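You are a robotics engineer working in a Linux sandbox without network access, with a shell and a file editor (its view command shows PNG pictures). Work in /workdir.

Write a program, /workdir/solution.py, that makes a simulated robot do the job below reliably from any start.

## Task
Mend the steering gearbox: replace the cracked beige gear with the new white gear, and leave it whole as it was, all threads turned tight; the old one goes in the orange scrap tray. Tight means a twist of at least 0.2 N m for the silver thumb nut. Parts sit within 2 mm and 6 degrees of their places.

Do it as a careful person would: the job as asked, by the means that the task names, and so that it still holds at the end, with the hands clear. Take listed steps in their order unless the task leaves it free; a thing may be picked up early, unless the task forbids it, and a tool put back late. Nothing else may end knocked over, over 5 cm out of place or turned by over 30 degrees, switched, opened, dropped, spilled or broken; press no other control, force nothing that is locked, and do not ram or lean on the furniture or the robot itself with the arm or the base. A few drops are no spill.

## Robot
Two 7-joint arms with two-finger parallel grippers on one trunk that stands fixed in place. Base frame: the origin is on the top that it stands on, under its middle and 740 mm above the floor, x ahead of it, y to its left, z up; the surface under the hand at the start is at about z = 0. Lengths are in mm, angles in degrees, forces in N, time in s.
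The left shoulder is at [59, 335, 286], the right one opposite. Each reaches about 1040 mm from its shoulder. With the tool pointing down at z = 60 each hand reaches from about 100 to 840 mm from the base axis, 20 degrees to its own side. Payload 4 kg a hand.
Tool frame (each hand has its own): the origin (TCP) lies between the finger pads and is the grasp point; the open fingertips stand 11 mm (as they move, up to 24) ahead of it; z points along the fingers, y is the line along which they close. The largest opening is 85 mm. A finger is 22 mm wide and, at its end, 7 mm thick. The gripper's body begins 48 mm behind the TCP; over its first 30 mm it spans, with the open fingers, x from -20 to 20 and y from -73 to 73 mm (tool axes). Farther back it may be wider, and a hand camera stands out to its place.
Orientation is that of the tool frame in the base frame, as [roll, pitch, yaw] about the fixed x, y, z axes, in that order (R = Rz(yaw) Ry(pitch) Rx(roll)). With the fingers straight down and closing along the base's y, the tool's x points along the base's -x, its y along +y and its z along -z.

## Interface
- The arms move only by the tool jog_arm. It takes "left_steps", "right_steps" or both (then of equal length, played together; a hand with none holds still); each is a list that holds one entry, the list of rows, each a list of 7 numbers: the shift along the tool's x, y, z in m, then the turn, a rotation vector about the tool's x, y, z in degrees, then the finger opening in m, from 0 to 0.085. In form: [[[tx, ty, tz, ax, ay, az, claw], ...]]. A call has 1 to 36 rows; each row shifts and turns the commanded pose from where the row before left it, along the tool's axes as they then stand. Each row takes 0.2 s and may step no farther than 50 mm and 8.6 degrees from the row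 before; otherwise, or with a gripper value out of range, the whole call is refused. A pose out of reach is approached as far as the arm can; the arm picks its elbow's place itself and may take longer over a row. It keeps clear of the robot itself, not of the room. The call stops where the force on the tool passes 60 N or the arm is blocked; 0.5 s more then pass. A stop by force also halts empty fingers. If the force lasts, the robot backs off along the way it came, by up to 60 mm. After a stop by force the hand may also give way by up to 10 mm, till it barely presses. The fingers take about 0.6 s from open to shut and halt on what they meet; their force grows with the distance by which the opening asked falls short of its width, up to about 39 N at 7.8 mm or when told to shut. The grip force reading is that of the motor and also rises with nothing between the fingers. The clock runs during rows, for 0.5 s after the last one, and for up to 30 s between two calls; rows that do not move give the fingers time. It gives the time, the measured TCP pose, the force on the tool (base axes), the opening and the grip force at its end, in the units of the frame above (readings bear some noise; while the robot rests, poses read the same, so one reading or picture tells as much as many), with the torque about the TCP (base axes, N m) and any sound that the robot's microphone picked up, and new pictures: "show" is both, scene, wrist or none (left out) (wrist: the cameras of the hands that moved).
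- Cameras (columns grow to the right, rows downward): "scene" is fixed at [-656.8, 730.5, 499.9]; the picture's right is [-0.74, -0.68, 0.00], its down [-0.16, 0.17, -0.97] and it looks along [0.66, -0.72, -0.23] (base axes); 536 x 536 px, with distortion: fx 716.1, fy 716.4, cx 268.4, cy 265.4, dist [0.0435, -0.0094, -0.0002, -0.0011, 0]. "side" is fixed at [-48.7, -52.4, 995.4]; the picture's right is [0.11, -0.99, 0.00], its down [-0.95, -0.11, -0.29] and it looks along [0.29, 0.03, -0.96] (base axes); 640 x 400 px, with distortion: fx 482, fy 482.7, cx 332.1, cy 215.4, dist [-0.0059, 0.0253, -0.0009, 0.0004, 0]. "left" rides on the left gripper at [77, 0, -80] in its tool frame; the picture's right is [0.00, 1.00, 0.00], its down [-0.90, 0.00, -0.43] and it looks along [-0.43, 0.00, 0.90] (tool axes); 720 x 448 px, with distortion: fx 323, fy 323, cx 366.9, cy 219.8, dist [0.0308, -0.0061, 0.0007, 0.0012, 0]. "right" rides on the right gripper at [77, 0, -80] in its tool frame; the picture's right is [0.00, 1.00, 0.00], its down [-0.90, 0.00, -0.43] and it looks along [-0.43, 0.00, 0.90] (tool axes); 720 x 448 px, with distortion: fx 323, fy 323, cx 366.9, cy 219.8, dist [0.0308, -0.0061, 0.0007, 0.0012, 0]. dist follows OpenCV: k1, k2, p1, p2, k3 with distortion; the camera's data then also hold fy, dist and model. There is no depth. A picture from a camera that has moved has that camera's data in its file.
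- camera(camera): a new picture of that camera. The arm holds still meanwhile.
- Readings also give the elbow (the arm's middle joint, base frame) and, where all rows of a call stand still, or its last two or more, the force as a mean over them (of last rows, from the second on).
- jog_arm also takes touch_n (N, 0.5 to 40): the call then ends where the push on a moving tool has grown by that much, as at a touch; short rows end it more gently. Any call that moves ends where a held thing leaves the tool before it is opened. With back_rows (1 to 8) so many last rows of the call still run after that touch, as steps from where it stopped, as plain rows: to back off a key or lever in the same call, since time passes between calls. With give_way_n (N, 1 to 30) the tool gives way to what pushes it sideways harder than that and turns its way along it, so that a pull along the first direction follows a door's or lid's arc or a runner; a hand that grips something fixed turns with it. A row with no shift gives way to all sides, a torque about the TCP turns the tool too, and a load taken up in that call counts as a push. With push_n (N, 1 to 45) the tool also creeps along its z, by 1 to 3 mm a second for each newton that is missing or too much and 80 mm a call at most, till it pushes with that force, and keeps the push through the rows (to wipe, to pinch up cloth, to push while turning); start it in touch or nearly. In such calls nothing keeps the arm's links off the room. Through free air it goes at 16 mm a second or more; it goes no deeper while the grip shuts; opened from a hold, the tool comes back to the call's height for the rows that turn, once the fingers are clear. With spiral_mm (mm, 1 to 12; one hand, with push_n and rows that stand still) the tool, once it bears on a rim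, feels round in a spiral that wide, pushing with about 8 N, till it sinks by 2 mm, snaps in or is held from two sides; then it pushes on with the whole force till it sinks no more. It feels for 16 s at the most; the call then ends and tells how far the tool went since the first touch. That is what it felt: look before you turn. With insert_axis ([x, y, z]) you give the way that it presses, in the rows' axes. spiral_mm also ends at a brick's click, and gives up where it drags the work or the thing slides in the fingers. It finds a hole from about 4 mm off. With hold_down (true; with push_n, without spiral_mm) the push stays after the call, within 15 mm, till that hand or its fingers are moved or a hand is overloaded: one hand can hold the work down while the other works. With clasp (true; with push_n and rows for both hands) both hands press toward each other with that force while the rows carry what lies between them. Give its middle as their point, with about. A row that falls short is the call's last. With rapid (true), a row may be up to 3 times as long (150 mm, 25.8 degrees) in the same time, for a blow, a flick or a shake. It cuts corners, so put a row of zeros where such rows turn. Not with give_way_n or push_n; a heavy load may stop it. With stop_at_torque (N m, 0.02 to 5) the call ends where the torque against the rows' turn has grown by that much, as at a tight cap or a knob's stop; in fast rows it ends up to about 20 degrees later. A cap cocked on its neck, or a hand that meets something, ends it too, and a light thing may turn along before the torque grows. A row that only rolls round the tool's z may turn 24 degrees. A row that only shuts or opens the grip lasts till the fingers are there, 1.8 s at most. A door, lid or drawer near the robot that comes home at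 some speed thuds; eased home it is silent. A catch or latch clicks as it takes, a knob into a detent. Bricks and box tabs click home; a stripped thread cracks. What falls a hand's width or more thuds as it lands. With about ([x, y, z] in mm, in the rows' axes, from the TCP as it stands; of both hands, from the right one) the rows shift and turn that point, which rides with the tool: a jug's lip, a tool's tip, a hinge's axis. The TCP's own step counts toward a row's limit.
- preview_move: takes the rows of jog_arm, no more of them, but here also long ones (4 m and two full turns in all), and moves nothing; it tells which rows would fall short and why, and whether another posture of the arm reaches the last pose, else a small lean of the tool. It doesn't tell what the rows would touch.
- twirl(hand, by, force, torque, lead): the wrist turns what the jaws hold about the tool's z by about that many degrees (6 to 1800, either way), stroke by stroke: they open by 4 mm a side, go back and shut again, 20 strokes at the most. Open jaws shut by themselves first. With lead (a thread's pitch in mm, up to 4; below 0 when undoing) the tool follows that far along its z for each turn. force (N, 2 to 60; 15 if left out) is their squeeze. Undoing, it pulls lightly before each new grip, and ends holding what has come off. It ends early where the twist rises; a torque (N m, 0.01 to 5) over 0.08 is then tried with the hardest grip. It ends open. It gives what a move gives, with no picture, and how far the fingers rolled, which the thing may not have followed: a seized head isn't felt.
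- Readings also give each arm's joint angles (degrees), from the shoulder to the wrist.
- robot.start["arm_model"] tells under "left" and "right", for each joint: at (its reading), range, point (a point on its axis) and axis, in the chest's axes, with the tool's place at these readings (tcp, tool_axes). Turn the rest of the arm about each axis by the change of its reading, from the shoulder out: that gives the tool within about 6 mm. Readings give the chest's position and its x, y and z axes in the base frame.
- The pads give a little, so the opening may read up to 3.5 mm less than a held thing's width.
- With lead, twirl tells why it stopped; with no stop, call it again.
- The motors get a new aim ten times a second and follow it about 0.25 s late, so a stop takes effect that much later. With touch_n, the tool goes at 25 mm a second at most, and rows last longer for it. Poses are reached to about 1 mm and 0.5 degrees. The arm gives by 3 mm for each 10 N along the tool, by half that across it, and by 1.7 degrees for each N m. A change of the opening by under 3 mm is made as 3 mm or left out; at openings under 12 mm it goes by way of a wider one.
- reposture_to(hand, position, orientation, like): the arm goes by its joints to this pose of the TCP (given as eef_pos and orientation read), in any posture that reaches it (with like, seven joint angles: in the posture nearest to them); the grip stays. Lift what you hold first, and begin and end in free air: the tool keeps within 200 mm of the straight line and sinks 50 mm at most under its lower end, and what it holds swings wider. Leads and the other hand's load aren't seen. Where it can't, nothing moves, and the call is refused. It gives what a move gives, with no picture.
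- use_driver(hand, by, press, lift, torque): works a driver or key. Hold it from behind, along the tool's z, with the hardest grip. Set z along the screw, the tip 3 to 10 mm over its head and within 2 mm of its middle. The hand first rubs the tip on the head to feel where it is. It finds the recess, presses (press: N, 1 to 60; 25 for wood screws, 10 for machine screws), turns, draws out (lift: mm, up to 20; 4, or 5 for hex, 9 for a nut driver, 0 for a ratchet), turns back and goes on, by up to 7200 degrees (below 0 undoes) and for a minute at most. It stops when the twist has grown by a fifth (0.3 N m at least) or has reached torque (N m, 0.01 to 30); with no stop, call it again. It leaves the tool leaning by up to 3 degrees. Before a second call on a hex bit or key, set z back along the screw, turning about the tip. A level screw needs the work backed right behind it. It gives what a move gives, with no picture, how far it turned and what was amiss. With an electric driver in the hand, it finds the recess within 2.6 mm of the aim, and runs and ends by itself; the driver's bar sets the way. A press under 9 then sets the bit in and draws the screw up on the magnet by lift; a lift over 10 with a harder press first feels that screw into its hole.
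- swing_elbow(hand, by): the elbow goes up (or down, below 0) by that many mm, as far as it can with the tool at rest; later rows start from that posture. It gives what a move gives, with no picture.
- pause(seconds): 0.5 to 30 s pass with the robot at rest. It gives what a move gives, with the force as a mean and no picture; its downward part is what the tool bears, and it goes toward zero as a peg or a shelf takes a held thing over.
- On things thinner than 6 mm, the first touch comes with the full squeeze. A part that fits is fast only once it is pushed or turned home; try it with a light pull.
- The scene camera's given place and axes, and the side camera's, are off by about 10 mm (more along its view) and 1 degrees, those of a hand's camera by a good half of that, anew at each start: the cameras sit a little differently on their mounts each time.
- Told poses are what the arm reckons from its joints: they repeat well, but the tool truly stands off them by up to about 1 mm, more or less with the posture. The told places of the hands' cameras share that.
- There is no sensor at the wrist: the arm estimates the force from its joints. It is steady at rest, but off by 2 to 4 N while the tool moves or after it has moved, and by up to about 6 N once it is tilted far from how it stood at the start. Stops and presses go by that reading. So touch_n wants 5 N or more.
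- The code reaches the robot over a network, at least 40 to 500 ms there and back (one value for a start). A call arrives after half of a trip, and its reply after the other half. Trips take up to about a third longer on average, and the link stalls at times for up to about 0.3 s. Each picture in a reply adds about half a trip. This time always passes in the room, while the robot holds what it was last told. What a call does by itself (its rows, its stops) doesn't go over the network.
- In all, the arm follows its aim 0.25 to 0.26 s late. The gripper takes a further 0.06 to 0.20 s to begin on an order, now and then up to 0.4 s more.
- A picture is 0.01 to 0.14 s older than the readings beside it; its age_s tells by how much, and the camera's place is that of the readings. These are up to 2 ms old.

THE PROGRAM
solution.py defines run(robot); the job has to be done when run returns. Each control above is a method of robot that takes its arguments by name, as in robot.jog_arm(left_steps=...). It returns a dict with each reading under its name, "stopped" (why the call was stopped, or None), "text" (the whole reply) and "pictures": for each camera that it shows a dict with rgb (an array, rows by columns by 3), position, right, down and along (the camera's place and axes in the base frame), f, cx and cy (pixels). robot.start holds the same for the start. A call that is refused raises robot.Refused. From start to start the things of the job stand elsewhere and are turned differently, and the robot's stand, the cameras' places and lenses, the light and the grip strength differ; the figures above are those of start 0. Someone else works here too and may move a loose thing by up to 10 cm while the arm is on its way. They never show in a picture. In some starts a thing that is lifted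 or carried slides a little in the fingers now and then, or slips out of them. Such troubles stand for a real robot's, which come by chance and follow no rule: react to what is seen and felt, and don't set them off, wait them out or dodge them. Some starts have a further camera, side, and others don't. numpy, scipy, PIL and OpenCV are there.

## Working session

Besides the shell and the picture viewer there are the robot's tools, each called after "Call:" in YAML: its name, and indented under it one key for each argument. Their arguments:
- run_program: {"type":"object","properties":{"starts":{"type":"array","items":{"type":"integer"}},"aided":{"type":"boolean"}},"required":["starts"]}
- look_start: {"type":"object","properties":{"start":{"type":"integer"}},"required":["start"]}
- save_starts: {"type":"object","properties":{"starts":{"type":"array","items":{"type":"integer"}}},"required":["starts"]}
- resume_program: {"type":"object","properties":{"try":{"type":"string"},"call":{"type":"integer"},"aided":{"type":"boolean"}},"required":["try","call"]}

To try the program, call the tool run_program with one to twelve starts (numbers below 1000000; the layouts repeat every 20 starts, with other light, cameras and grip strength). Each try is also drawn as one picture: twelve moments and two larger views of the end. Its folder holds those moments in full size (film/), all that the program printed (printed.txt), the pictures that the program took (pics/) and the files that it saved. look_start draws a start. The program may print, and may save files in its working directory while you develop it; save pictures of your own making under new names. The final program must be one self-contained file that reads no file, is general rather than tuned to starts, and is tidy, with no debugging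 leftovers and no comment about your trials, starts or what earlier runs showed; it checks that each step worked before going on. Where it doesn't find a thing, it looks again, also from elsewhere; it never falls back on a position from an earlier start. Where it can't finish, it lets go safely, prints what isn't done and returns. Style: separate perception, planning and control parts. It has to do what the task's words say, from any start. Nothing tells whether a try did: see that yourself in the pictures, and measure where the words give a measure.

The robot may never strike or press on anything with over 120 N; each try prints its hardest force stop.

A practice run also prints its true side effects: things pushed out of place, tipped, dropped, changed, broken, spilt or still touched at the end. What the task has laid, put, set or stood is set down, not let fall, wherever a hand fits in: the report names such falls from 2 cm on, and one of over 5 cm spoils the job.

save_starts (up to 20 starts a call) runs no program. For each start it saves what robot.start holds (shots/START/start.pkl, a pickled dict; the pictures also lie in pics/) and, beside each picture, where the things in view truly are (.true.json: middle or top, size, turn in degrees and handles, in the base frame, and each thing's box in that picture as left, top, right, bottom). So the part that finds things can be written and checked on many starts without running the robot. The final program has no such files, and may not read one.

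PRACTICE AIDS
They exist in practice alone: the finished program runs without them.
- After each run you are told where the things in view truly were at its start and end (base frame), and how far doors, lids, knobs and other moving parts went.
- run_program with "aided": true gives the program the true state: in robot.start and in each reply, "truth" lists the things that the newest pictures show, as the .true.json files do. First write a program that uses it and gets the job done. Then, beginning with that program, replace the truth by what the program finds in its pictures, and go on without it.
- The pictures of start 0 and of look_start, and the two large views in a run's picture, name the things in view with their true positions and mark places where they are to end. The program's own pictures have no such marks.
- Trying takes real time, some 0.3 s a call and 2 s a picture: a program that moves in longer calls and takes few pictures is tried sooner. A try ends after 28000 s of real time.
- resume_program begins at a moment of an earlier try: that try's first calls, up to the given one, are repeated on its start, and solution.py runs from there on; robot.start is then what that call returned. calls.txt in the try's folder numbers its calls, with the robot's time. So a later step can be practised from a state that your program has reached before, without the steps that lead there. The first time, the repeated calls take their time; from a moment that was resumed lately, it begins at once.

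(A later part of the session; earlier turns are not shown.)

Call:
run_program:
  starts: [194,200,201,202,204,205,206,207,208,210,211,212]
  aided: false

```text
start 194: the program ran to its end; ended at 1574 s after 627 calls; force stops 0; side effects: none; picture: runs/034_start194/film.png
truly, at the start (base frame, mm): new white gear middle [128.0, 220.0, 10.0], turned 129.0 degrees; blue middle gear middle [200.0, -17.0, 76.0], turned -90.0 degrees; red output gear middle [200.0, -54.0, 93.0], turned -90.0 degrees; silver bridge plate middle [200.0, -15.0, 96.0], turned -90.0 degrees; silver thumb nut middle [168.0, 62.0, 108.0], turned -90.0 degrees; silver thumb nut middle [232.0, 62.0, 108.0], turned -90.0 degrees; silver thumb nut middle [200.0, -94.0, 108.0], turned -90.0 degrees; cracked beige gear middle [200.0, 21.0, 66.0], turned -90.0 degrees; scrap top [200.0, -290.0, 4.0], turned -90.0 degrees; gearbox leaflet middle [441.0, 62.0, 133.0], turned -73.0 degrees; motor pinion middle [200.0, 58.0, 61.0], turned to 0.0 degrees (shut 0.0, open 360.0); orange scrap tray middle [200.0, -290.0, 15.0], turned -90.0 degrees
truly, at the end (base frame, mm): new white gear middle [200.0, 21.0, 66.0], turned -118.0 degrees; blue middle gear middle [200.0, -17.0, 76.0], turned -92.0 degrees; red output gear middle [200.0, -54.0, 93.0], turned -103.0 degrees; silver bridge plate middle [201.0, -15.0, 96.0], turned -90.0 degrees; silver thumb nut middle [168.0, 62.0, 108.0], turned 91.0 degrees; silver thumb nut middle [232.0, 62.0, 108.0], turned 95.0 degrees; silver thumb nut middle [200.0, -94.0, 108.0], turned 100.0 degrees; cracked beige gear middle [200.0, -290.0, 14.0], turned -51.0 degrees; scrap top [200.0, -290.0, 4.0], turned -90.0 degrees
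truly, parts that move: motor pinion turns from 0 (shut) to 360 (open) degrees: 0 at the start, 0 to 0 on the way, 0 at the end
Trying to fit the bridge: the fingers shut to 0.0 mm, not 28.1
The gearbox is mended.

start 200: the program ran to its end; ended at 1382 s after 589 calls; force stops 0; side effects: none; picture: runs/034_start200/film.png
truly, at the start (base frame, mm): new white gear middle [186.0, 266.0, 10.0], turned 3.0 degrees; blue middle gear middle [200.0, -17.0, 76.0], turned -90.0 degrees; red output gear middle [200.0, -54.0, 93.0], turned -90.0 degrees; silver bridge plate middle [200.0, -15.0, 96.0], turned -90.0 degrees; silver thumb nut middle [168.0, 62.0, 108.0], turned -90.0 degrees; silver thumb nut middle [232.0, 62.0, 108.0], turned -90.0 degrees; silver thumb nut middle [200.0, -94.0, 108.0], turned -90.0 degrees; cracked beige gear middle [200.0, 21.0, 66.0], turned -90.0 degrees; scrap top [200.0, -290.0, 4.0], turned -90.0 degrees; gearbox leaflet middle [451.0, -83.0, 133.0], turned -82.0 degrees; blue filament spool middle [540.0, -530.0, 28.0], turned 180.0 degrees; orange scrap tray middle [200.0, -290.0, 15.0], turned -90.0 degrees
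truly, at the end (base frame, mm): new white gear middle [200.0, 21.0, 66.0], turned 62.0 degrees; blue middle gear middle [200.0, -17.0, 76.0], turned -154.0 degrees; red output gear middle [200.0, -54.0, 93.0], turned -77.0 degrees; silver bridge plate middle [200.0, -15.0, 96.0], turned -90.0 degrees; silver thumb nut middle [168.0, 62.0, 108.0], turned 129.0 degrees; silver thumb nut middle [232.0, 62.0, 108.0], turned 123.0 degrees; silver thumb nut middle [200.0, -94.0, 108.0], turned 119.0 degrees; cracked beige gear middle [198.0, -290.0, 14.0], turned -54.0 degrees; scrap top [200.0, -290.0, 4.0], turned -90.0 degrees
truly, parts that move: motor pinion turns from 0 (shut) to 360 (open) degrees: 0 at the start, 0 to 0 on the way, 0 at the end
The gearbox is mended.

start 201: the program ran to its end; ended at 1260 s after 600 calls; force stops 0; side effects: none; picture: runs/034_start201/film.png
truly, at the start (base frame, mm): new white gear middle [174.0, 288.0, 10.0], turned -167.0 degrees; blue middle gear middle [300.0, 283.0, 76.0], turned -90.0 degrees; red output gear middle [300.0, 246.0, 93.0], turned -90.0 degrees; silver bridge plate middle [300.0, 285.0, 96.0], turned -90.0 degrees; silver thumb nut middle [268.0, 362.0, 108.0], turned -90.0 degrees; silver thumb nut middle [332.0, 362.0, 108.0], turned -90.0 degrees; silver thumb nut middle [300.0, 206.0, 108.0], turned -90.0 degrees; cracked beige gear middle [300.0, 321.0, 66.0], turned -90.0 degrees; scrap top [300.0, 10.0, 4.0], turned -90.0 degrees; motor pinion middle [300.0, 358.0, 61.0], turned to 0.0 degrees (shut 0.0, open 360.0); orange scrap tray middle [300.0, 10.0, 15.0], turned -90.0 degrees; gearbox leaflet middle [544.0, 190.0, 133.0], turned -95.0 degrees
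truly, at the end (base frame, mm): new white gear middle [300.0, 321.0, 66.0], turned -20.0 degrees; blue middle gear middle [300.0, 283.0, 76.0], turned -175.0 degrees; red output gear middle [300.0, 246.0, 93.0], turned -68.0 degrees; silver bridge plate middle [301.0, 285.0, 96.0], turned -90.0 degrees; silver thumb nut middle [268.0, 362.0, 108.0], turned 125.0 degrees; silver thumb nut middle [332.0, 362.0, 108.0], turned 92.0 degrees; silver thumb nut middle [300.0, 206.0, 108.0], turned 124.0 degrees; cracked beige gear middle [300.0, 11.0, 14.0], turned 24.0 degrees; scrap top [300.0, 10.0, 4.0], turned -90.0 degrees; guide rail middle [-200.0, -1030.0, 167.0], turned 180.0 degrees
truly, parts that move: motor pinion turns from 0 (shut) to 360 (open) degrees: 0 at the start, 0 to 0 on the way, 0 at the end
The gearbox is mended.

start 202: the program ran to its end; ended at 1223 s after 635 calls; force stops 0; side effects: none; picture: runs/034_start202/film.png
truly, at the start (base frame, mm): new white gear middle [178.0, 372.0, 10.0], turned 85.0 degrees; blue middle gear middle [300.0, 183.0, 76.0], turned -90.0 degrees; red output gear middle [300.0, 146.0, 93.0], turned -90.0 degrees; silver bridge plate middle [300.0, 185.0, 96.0], turned -90.0 degrees; silver thumb nut middle [268.0, 262.0, 108.0], turned -90.0 degrees; silver thumb nut middle [332.0, 262.0, 108.0], turned -90.0 degrees; silver thumb nut middle [300.0, 106.0, 108.0], turned -90.0 degrees; cracked beige gear middle [300.0, 221.0, 66.0], turned -90.0 degrees; scrap top [287.0, 7.0, 4.0], turned 157.0 degrees; gearbox leaflet middle [602.0, 79.0, 133.0], turned -76.0 degrees; orange scrap tray middle [287.0, 7.0, 15.0], turned 157.0 degrees; motor pinion middle [300.0, 258.0,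 61.0], turned to 0.0 degrees (shut 0.0, open 360.0)
truly, at the end (base frame, mm): new white gear middle [300.0, 221.0, 66.0], turned 21.0 degrees; blue middle gear middle [300.0, 183.0, 76.0], turned -13.0 degrees; red output gear middle [300.0, 146.0, 93.0], turned 113.0 degrees; silver bridge plate middle [300.0, 185.0, 96.0], turned -90.0 degrees; silver thumb nut middle [268.0, 262.0, 108.0], turned 102.0 degrees; silver thumb nut middle [332.0, 262.0, 108.0], turned 28.0 degrees; silver thumb nut middle [300.0, 106.0, 108.0], turned 134.0 degrees; cracked beige gear middle [286.0, 12.0, 14.0], turned -113.0 degrees; scrap top [287.0, 7.0, 4.0], turned 157.0 degrees
truly, parts that move: motor pinion turns from 0 (shut) to 360 (open) degrees: 0 at the start, 0 to 0 on the way, 0 at the end
Trying to take off the red gear: the left hand stopped in row 7 (left hand): the held thing left the tool; the commanded pose is now the measured one
Trying to take off the red gear: the red gear has fallen onto its seat
Trying to fit the red gear: the red gear has slid in the fingers
The gearbox is mended.

start 204: the program ran to its end; ended at 1265 s after 551 calls; force stops 0; side effects: none; picture: runs/034_start204/film.png
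truly, at the start (base frame, mm): new white gear middle [185.0, -172.0, 10.0], turned -178.0 degrees; blue middle gear middle [300.0, -317.0, 76.0], turned -90.0 degrees; red output gear middle [300.0, -354.0, 93.0], turned -90.0 degrees; silver bridge plate middle [300.0, -315.0, 96.0], turned -90.0 degrees; silver thumb nut middle [268.0, -238.0, 108.0], turned -90.0 degrees; silver thumb nut middle [332.0, -238.0, 108.0], turned -90.0 degrees; silver thumb nut middle [300.0, -394.0, 108.0], turned -90.0 degrees; cracked beige gear middle [300.0, -279.0, 66.0], turned -90.0 degrees; scrap top [300.0, -590.0, 4.0], turned -90.0 degrees; gearbox leaflet middle [516.0, -208.0, 133.0], turned -84.0 degrees; orange scrap tray middle [300.0, -590.0, 15.0], turned -90.0 degrees; motor pinion middle [300.0, -242.0, 61.0], turned to 0.0 degrees (shut 0.0, open 360.0)
truly, at the end (base frame, mm): new white gear middle [300.0, -279.0, 66.0], turned 90.0 degrees; blue middle gear middle [300.0, -317.0, 76.0], turned -28.0 degrees; red output gear middle [300.0, -354.0, 93.0], turned -34.0 degrees; silver bridge plate middle [301.0, -315.0, 96.0], turned -90.0 degrees; silver thumb nut middle [268.0, -238.0, 108.0], turned 99.0 degrees; silver thumb nut middle [332.0, -238.0, 108.0], turned 95.0 degrees; silver thumb nut middle [300.0, -394.0, 108.0], turned 135.0 degrees; cracked beige gear middle [301.0, -589.0, 14.0], turned -112.0 degrees; scrap top [300.0, -590.0, 4.0], turned -90.0 degrees
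truly, parts that move: motor pinion turns from 0 (shut) to 360 (open) degrees: 0 at the start, 0 to 0 on the way, 0 at the end
The gearbox is mended.

start 205: the program ran to its end; ended at 1301 s after 585 calls; force stops 0; side effects: none; picture: runs/034_start205/film.png
truly, at the start (base frame, mm): new white gear middle [287.0, 561.0, 10.0], turned 166.0 degrees; blue middle gear middle [300.0, 283.0, 76.0], turned -90.0 degrees; red output gear middle [300.0, 246.0, 93.0], turned -90.0 degrees; silver bridge plate middle [300.0, 285.0, 96.0], turned -90.0 degrees; silver thumb nut middle [268.0, 362.0, 108.0], turned -90.0 degrees; silver thumb nut middle [332.0, 362.0, 108.0], turned -90.0 degrees; silver thumb nut middle [300.0, 206.0, 108.0], turned -90.0 degrees; cracked beige gear middle [300.0, 321.0, 66.0], turned -90.0 degrees; scrap top [300.0, 10.0, 4.0], turned -90.0 degrees; orange scrap tray middle [300.0, 10.0, 15.0], turned -90.0 degrees; gearbox leaflet middle [519.0, 357.0, 133.0], turned -103.0 degrees; motor pinion middle [300.0, 358.0, 61.0], turned to 0.0 degrees (shut 0.0, open 360.0)
truly, at the end (base frame, mm): new white gear middle [300.0, 321.0, 66.0], turned -145.0 degrees; blue middle gear middle [300.0, 283.0, 76.0], turned -95.0 degrees; red output gear middle [300.0, 246.0, 93.0], turned -102.0 degrees; silver bridge plate middle [300.0, 284.0, 96.0], turned -90.0 degrees; silver thumb nut middle [268.0, 362.0, 108.0], turned 128.0 degrees; silver thumb nut middle [332.0, 362.0, 108.0], turned 104.0 degrees; silver thumb nut middle [300.0, 206.0, 108.0], turned 128.0 degrees; cracked beige gear middle [299.0, 8.0, 14.0], turned -126.0 degrees; scrap top [300.0, 10.0, 4.0], turned -90.0 degrees
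truly, parts that move: motor pinion turns from 0 (shut) to 360 (open) degrees: 0 at the start, 0 to 0 on the way, 0 at the end
The gearbox is mended.

start 206: the program ran to its end; ended at 1401 s after 614 calls; force stops 0; side effects: none; picture: runs/034_start206/film.png
truly, at the start (base frame, mm): new white gear middle [246.0, 119.0, 10.0], turned 60.0 degrees; blue middle gear middle [150.0, 83.0, 76.0], turned -90.0 degrees; red output gear middle [150.0, 46.0, 93.0], turned -90.0 degrees; silver bridge plate middle [150.0, 85.0, 96.0], turned -90.0 degrees; silver thumb nut middle [118.0, 162.0, 108.0], turned -90.0 degrees; silver thumb nut middle [182.0, 162.0, 108.0], turned -90.0 degrees; silver thumb nut middle [150.0, 6.0, 108.0], turned -90.0 degrees; cracked beige gear middle [150.0, 121.0, 66.0], turned -90.0 degrees; scrap top [150.0, -190.0, 4.0], turned -90.0 degrees; gearbox leaflet middle [461.0, 39.0, 133.0], turned -74.0 degrees; motor pinion middle [150.0, 158.0, 61.0], turned to 0.0 degrees (shut 0.0, open 360.0); orange scrap tray middle [150.0, -190.0, 15.0], turned -90.0 degrees
truly, at the end (base frame, mm): new white gear middle [150.0, 120.0, 66.0], turned 159.0 degrees; blue middle gear middle [150.0, 83.0, 76.0], turned -71.0 degrees; red output gear middle [150.0, 46.0, 93.0], turned -112.0 degrees; silver bridge plate middle [150.0, 85.0, 96.0], turned -90.0 degrees; silver thumb nut middle [118.0, 162.0, 108.0], turned 64.0 degrees; silver thumb nut middle [182.0, 162.0, 108.0], turned 132.0 degrees; silver thumb nut middle [150.0, 6.0, 108.0], turned 96.0 degrees; cracked beige gear middle [152.0, -192.0, 14.0], turned 170.0 degrees; scrap top [150.0, -190.0, 4.0], turned -90.0 degrees
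truly, parts that move: motor pinion turns from 0 (shut) to 360 (open) degrees: 0 at the start, 0 to 0 on the way, 0 at the end
The gearbox is mended.

start 207: the program ran to its end; ended at 1376 s after 676 calls; force stops 0; side effects: none; picture: runs/034_start207/film.png
truly, at the start (base frame, mm): new white gear middle [173.0, 184.0, 10.0], turned 11.0 degrees; blue middle gear middle [200.0, -17.0, 76.0], turned -90.0 degrees; red output gear middle [200.0, -54.0, 93.0], turned -90.0 degrees; silver bridge plate middle [200.0, -15.0, 96.0], turned -90.0 degrees; silver thumb nut middle [168.0, 62.0, 108.0], turned -90.0 degrees; silver thumb nut middle [232.0, 62.0, 108.0], turned -90.0 degrees; silver thumb nut middle [200.0, -94.0, 108.0], turned -90.0 degrees; cracked beige gear middle [200.0, 21.0, 66.0], turned -90.0 degrees; scrap top [200.0, -290.0, 4.0], turned -90.0 degrees; gearbox leaflet middle [495.0, -93.0, 133.0], turned -105.0 degrees; motor pinion middle [200.0, 58.0, 61.0], turned to 0.0 degrees (shut 0.0, open 360.0); orange scrap tray middle [200.0, -290.0, 15.0], turned -90.0 degrees
truly, at the end (base frame, mm): new white gear middle [200.0, 21.0, 66.0], turned 48.0 degrees; blue middle gear middle [200.0, -17.0, 76.0], turned -121.0 degrees; red output gear middle [200.0, -54.0, 93.0], turned -105.0 degrees; silver bridge plate middle [200.0, -15.0, 96.0], turned -90.0 degrees; silver thumb nut middle [168.0, 62.0, 108.0], turned 124.0 degrees; silver thumb nut middle [232.0, 62.0, 108.0], turned 102.0 degrees; silver thumb nut middle [200.0, -94.0, 108.0], turned 118.0 degrees; cracked beige gear middle [199.0, -290.0, 14.0], turned -52.0 degrees; scrap top [200.0, -290.0, 4.0], turned -90.0 degrees
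truly, parts that move: motor pinion turns from 0 (shut) to 360 (open) degrees: 0 at the start, 0 to 0 on the way, 0 at the end
Trying to fit the new gear: the right hand stopped in row 8 (right hand): the held thing left the tool; the commanded pose is now the measured one
Trying to fit the red gear: the red gear has slid in the fingers
Trying to screw the second nut tight: the second nut has slid in the fingers
The gearbox is mended.

start 208: the program ran to its end; ended at 1557 s after 822 calls; force stops 0; side effects: none; picture: runs/034_start208/film.png
truly, at the start (base frame, mm): new white gear middle [281.0, 64.0, 10.0], turned -45.0 degrees; blue middle gear middle [150.0, 133.0, 76.0], turned -90.0 degrees; red output gear middle [150.0, 96.0, 93.0], turned -90.0 degrees; silver bridge plate middle [150.0, 135.0, 96.0], turned -90.0 degrees; silver thumb nut middle [118.0, 212.0, 108.0], turned -90.0 degrees; silver thumb nut middle [182.0, 212.0, 108.0], turned -90.0 degrees; silver thumb nut middle [150.0, 56.0, 108.0], turned -90.0 degrees; cracked beige gear middle [150.0, 171.0, 66.0], turned -90.0 degrees; scrap top [150.0, -140.0, 4.0], turned -90.0 degrees; gearbox leaflet middle [474.0, 59.0, 133.0], turned -84.0 degrees; orange scrap tray middle [150.0, -140.0, 15.0], turned -90.0 degrees
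truly, at the end (base frame, mm): new white gear middle [150.0, 170.0, 66.0], turned -117.0 degrees; blue middle gear middle [150.0, 134.0, 76.0], turned -78.0 degrees; red output gear middle [150.0, 96.0, 93.0], turned -80.0 degrees; silver bridge plate middle [150.0, 135.0, 96.0], turned -90.0 degrees; silver thumb nut middle [118.0, 212.0, 108.0], turned -25.0 degrees; silver thumb nut middle [182.0, 212.0, 108.0], turned -122.0 degrees; silver thumb nut middle [150.0, 56.0, 108.0], turned 143.0 degrees; cracked beige gear middle [149.0, -140.0, 14.0], turned -135.0 degrees; scrap top [150.0, -140.0, 4.0], turned -90.0 degrees
truly, parts that move: motor pinion turns from 0 (shut) to 360 (open) degrees: 0 at the start, 0 to 0 on the way, 0 at the end
Trying to fit the new gear: the fingers shut to 0.0 mm, not 25.7
The gearbox is mended.

start 210: the program ran to its end; ended at 1273 s after 623 calls; force stops 0; side effects: none; picture: runs/034_start210/film.png
truly, at the start (base frame, mm): new white gear middle [222.0, 540.0, 10.0], turned -149.0 degrees; blue middle gear middle [300.0, 283.0, 76.0], turned -90.0 degrees; red output gear middle [300.0, 246.0, 93.0], turned -90.0 degrees; silver bridge plate middle [300.0, 285.0, 96.0], turned -90.0 degrees; silver thumb nut middle [268.0, 362.0, 108.0], turned -90.0 degrees; silver thumb nut middle [332.0, 362.0, 108.0], turned -90.0 degrees; silver thumb nut middle [300.0, 206.0, 108.0], turned -90.0 degrees; cracked beige gear middle [300.0, 321.0, 66.0], turned -90.0 degrees; scrap top [300.0, 10.0, 4.0], turned -90.0 degrees; gearbox leaflet middle [513.0, 306.0, 133.0], turned -102.0 degrees; orange scrap tray middle [300.0, 10.0, 15.0], turned -90.0 degrees; motor pinion middle [300.0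, 358.0, 61.0], turned to 0.0 degrees (shut 0.0, open 360.0)
truly, at the end (base frame, mm): new white gear middle [300.0, 321.0, 66.0], turned -118.0 degrees; blue middle gear middle [300.0, 283.0, 76.0], turned -106.0 degrees; red output gear middle [300.0, 246.0, 93.0], turned -82.0 degrees; silver bridge plate middle [300.0, 285.0, 96.0], turned -90.0 degrees; silver thumb nut middle [268.0, 362.0, 108.0], turned 131.0 degrees; silver thumb nut middle [332.0, 362.0, 108.0], turned 123.0 degrees; silver thumb nut middle [300.0, 206.0, 108.0], turned 150.0 degrees; cracked beige gear middle [300.0, 10.0, 14.0], turned -112.0 degrees; scrap top [300.0, 10.0, 4.0], turned -90.0 degrees
truly, parts that move: motor pinion turns from 0 (shut) to 360 (open) degrees: 0 at the start, 0 to 0 on the way, 0 at the end
Trying to fit the blue gear: the fingers shut to 0.0 mm, not 25.7
Trying to screw the third nut tight: the third nut has slid in the fingers
Trying to screw the second nut tight: the second nut has slid in the fingers
The gearbox is mended.

start 211: the program ran to its end; ended at 1236 s after 583 calls; force stops 0; side effects: none; picture: runs/034_start211/film.png
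truly, at the start (base frame, mm): new white gear middle [-2.0, 232.0, 10.0], turned -89.0 degrees; blue middle gear middle [150.0, 33.0, 76.0], turned -90.0 degrees; red output gear middle [150.0, -4.0, 93.0], turned -90.0 degrees; silver bridge plate middle [150.0, 35.0, 96.0], turned -90.0 degrees; silver thumb nut middle [118.0, 112.0, 108.0], turned -90.0 degrees; silver thumb nut middle [182.0, 112.0, 108.0], turned -90.0 degrees; silver thumb nut middle [150.0, -44.0, 108.0], turned -90.0 degrees; cracked beige gear middle [150.0, 71.0, 66.0], turned -90.0 degrees; scrap top [116.0, -136.0, 4.0], turned -31.0 degrees; gearbox leaflet middle [421.0, 120.0, 133.0], turned -94.0 degrees
truly, at the end (base frame, mm): new white gear middle [150.0, 71.0, 66.0], turned 159.0 degrees; blue middle gear middle [150.0, 33.0, 76.0], turned -126.0 degrees; red output gear middle [150.0, -4.0, 93.0], turned -102.0 degrees; silver bridge plate middle [150.0, 36.0, 96.0], turned -90.0 degrees; silver thumb nut middle [118.0, 112.0, 108.0], turned 125.0 degrees; silver thumb nut middle [182.0, 112.0, 108.0], turned 30.0 degrees; silver thumb nut middle [150.0, -44.0, 108.0], turned 72.0 degrees; cracked beige gear middle [117.0, -135.0, 14.0], turned -112.0 degrees; scrap top [116.0, -136.0, 4.0], turned -31.0 degrees
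truly, parts that move: motor pinion turns from 0 (shut) to 360 (open) degrees: 0 at the start, 0 to 0 on the way, 0 at the end
The gearbox is mended.

start 212: the program ran to its end; ended at 1333 s after 577 calls; force stops 0; side effects: none; picture: runs/034_start212/film.png
truly, at the start (base frame, mm): new white gear middle [297.0, 134.0, 10.0], turned -81.0 degrees; blue middle gear middle [200.0, -17.0, 76.0], turned -90.0 degrees; red output gear middle [200.0, -54.0, 93.0], turned -90.0 degrees; silver bridge plate middle [200.0, -15.0, 96.0], turned -90.0 degrees; silver thumb nut middle [168.0, 62.0, 108.0], turned -90.0 degrees; silver thumb nut middle [232.0, 62.0, 108.0], turned -90.0 degrees; silver thumb nut middle [200.0, -94.0, 108.0], turned -90.0 degrees; cracked beige gear middle [200.0, 21.0, 66.0], turned -90.0 degrees; scrap top [200.0, -290.0, 4.0], turned -90.0 degrees; gearbox leaflet middle [509.0, 58.0, 133.0], turned -106.0 degrees; motor pinion middle [200.0, 58.0, 61.0], turned to 0.0 degrees (shut 0.0, open 360.0); orange scrap tray middle [200.0, -290.0, 15.0], turned -90.0 degrees; blue filament spool middle [540.0, -530.0, 28.0], turned 180.0 degrees
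truly, at the end (base frame, mm): new white gear middle [200.0, 20.0, 66.0], turned -159.0 degrees; blue middle gear middle [200.0, -16.0, 76.0], turned -61.0 degrees; red output gear middle [200.0, -54.0, 93.0], turned -74.0 degrees; silver bridge plate middle [201.0, -15.0, 96.0], turned -90.0 degrees; silver thumb nut middle [168.0, 62.0, 108.0], turned 94.0 degrees; silver thumb nut middle [232.0, 62.0, 108.0], turned 67.0 degrees; silver thumb nut middle [200.0, -94.0, 108.0], turned 98.0 degrees; cracked beige gear middle [198.0, -291.0, 14.0], turned -53.0 degrees; scrap top [200.0, -290.0, 4.0], turned -90.0 degrees
truly, parts that move: motor pinion turns from 0 (shut) to 360 (open) degrees: 0 at the start, 0 to 0 on the way, 0 at the end
The gearbox is mended.
```

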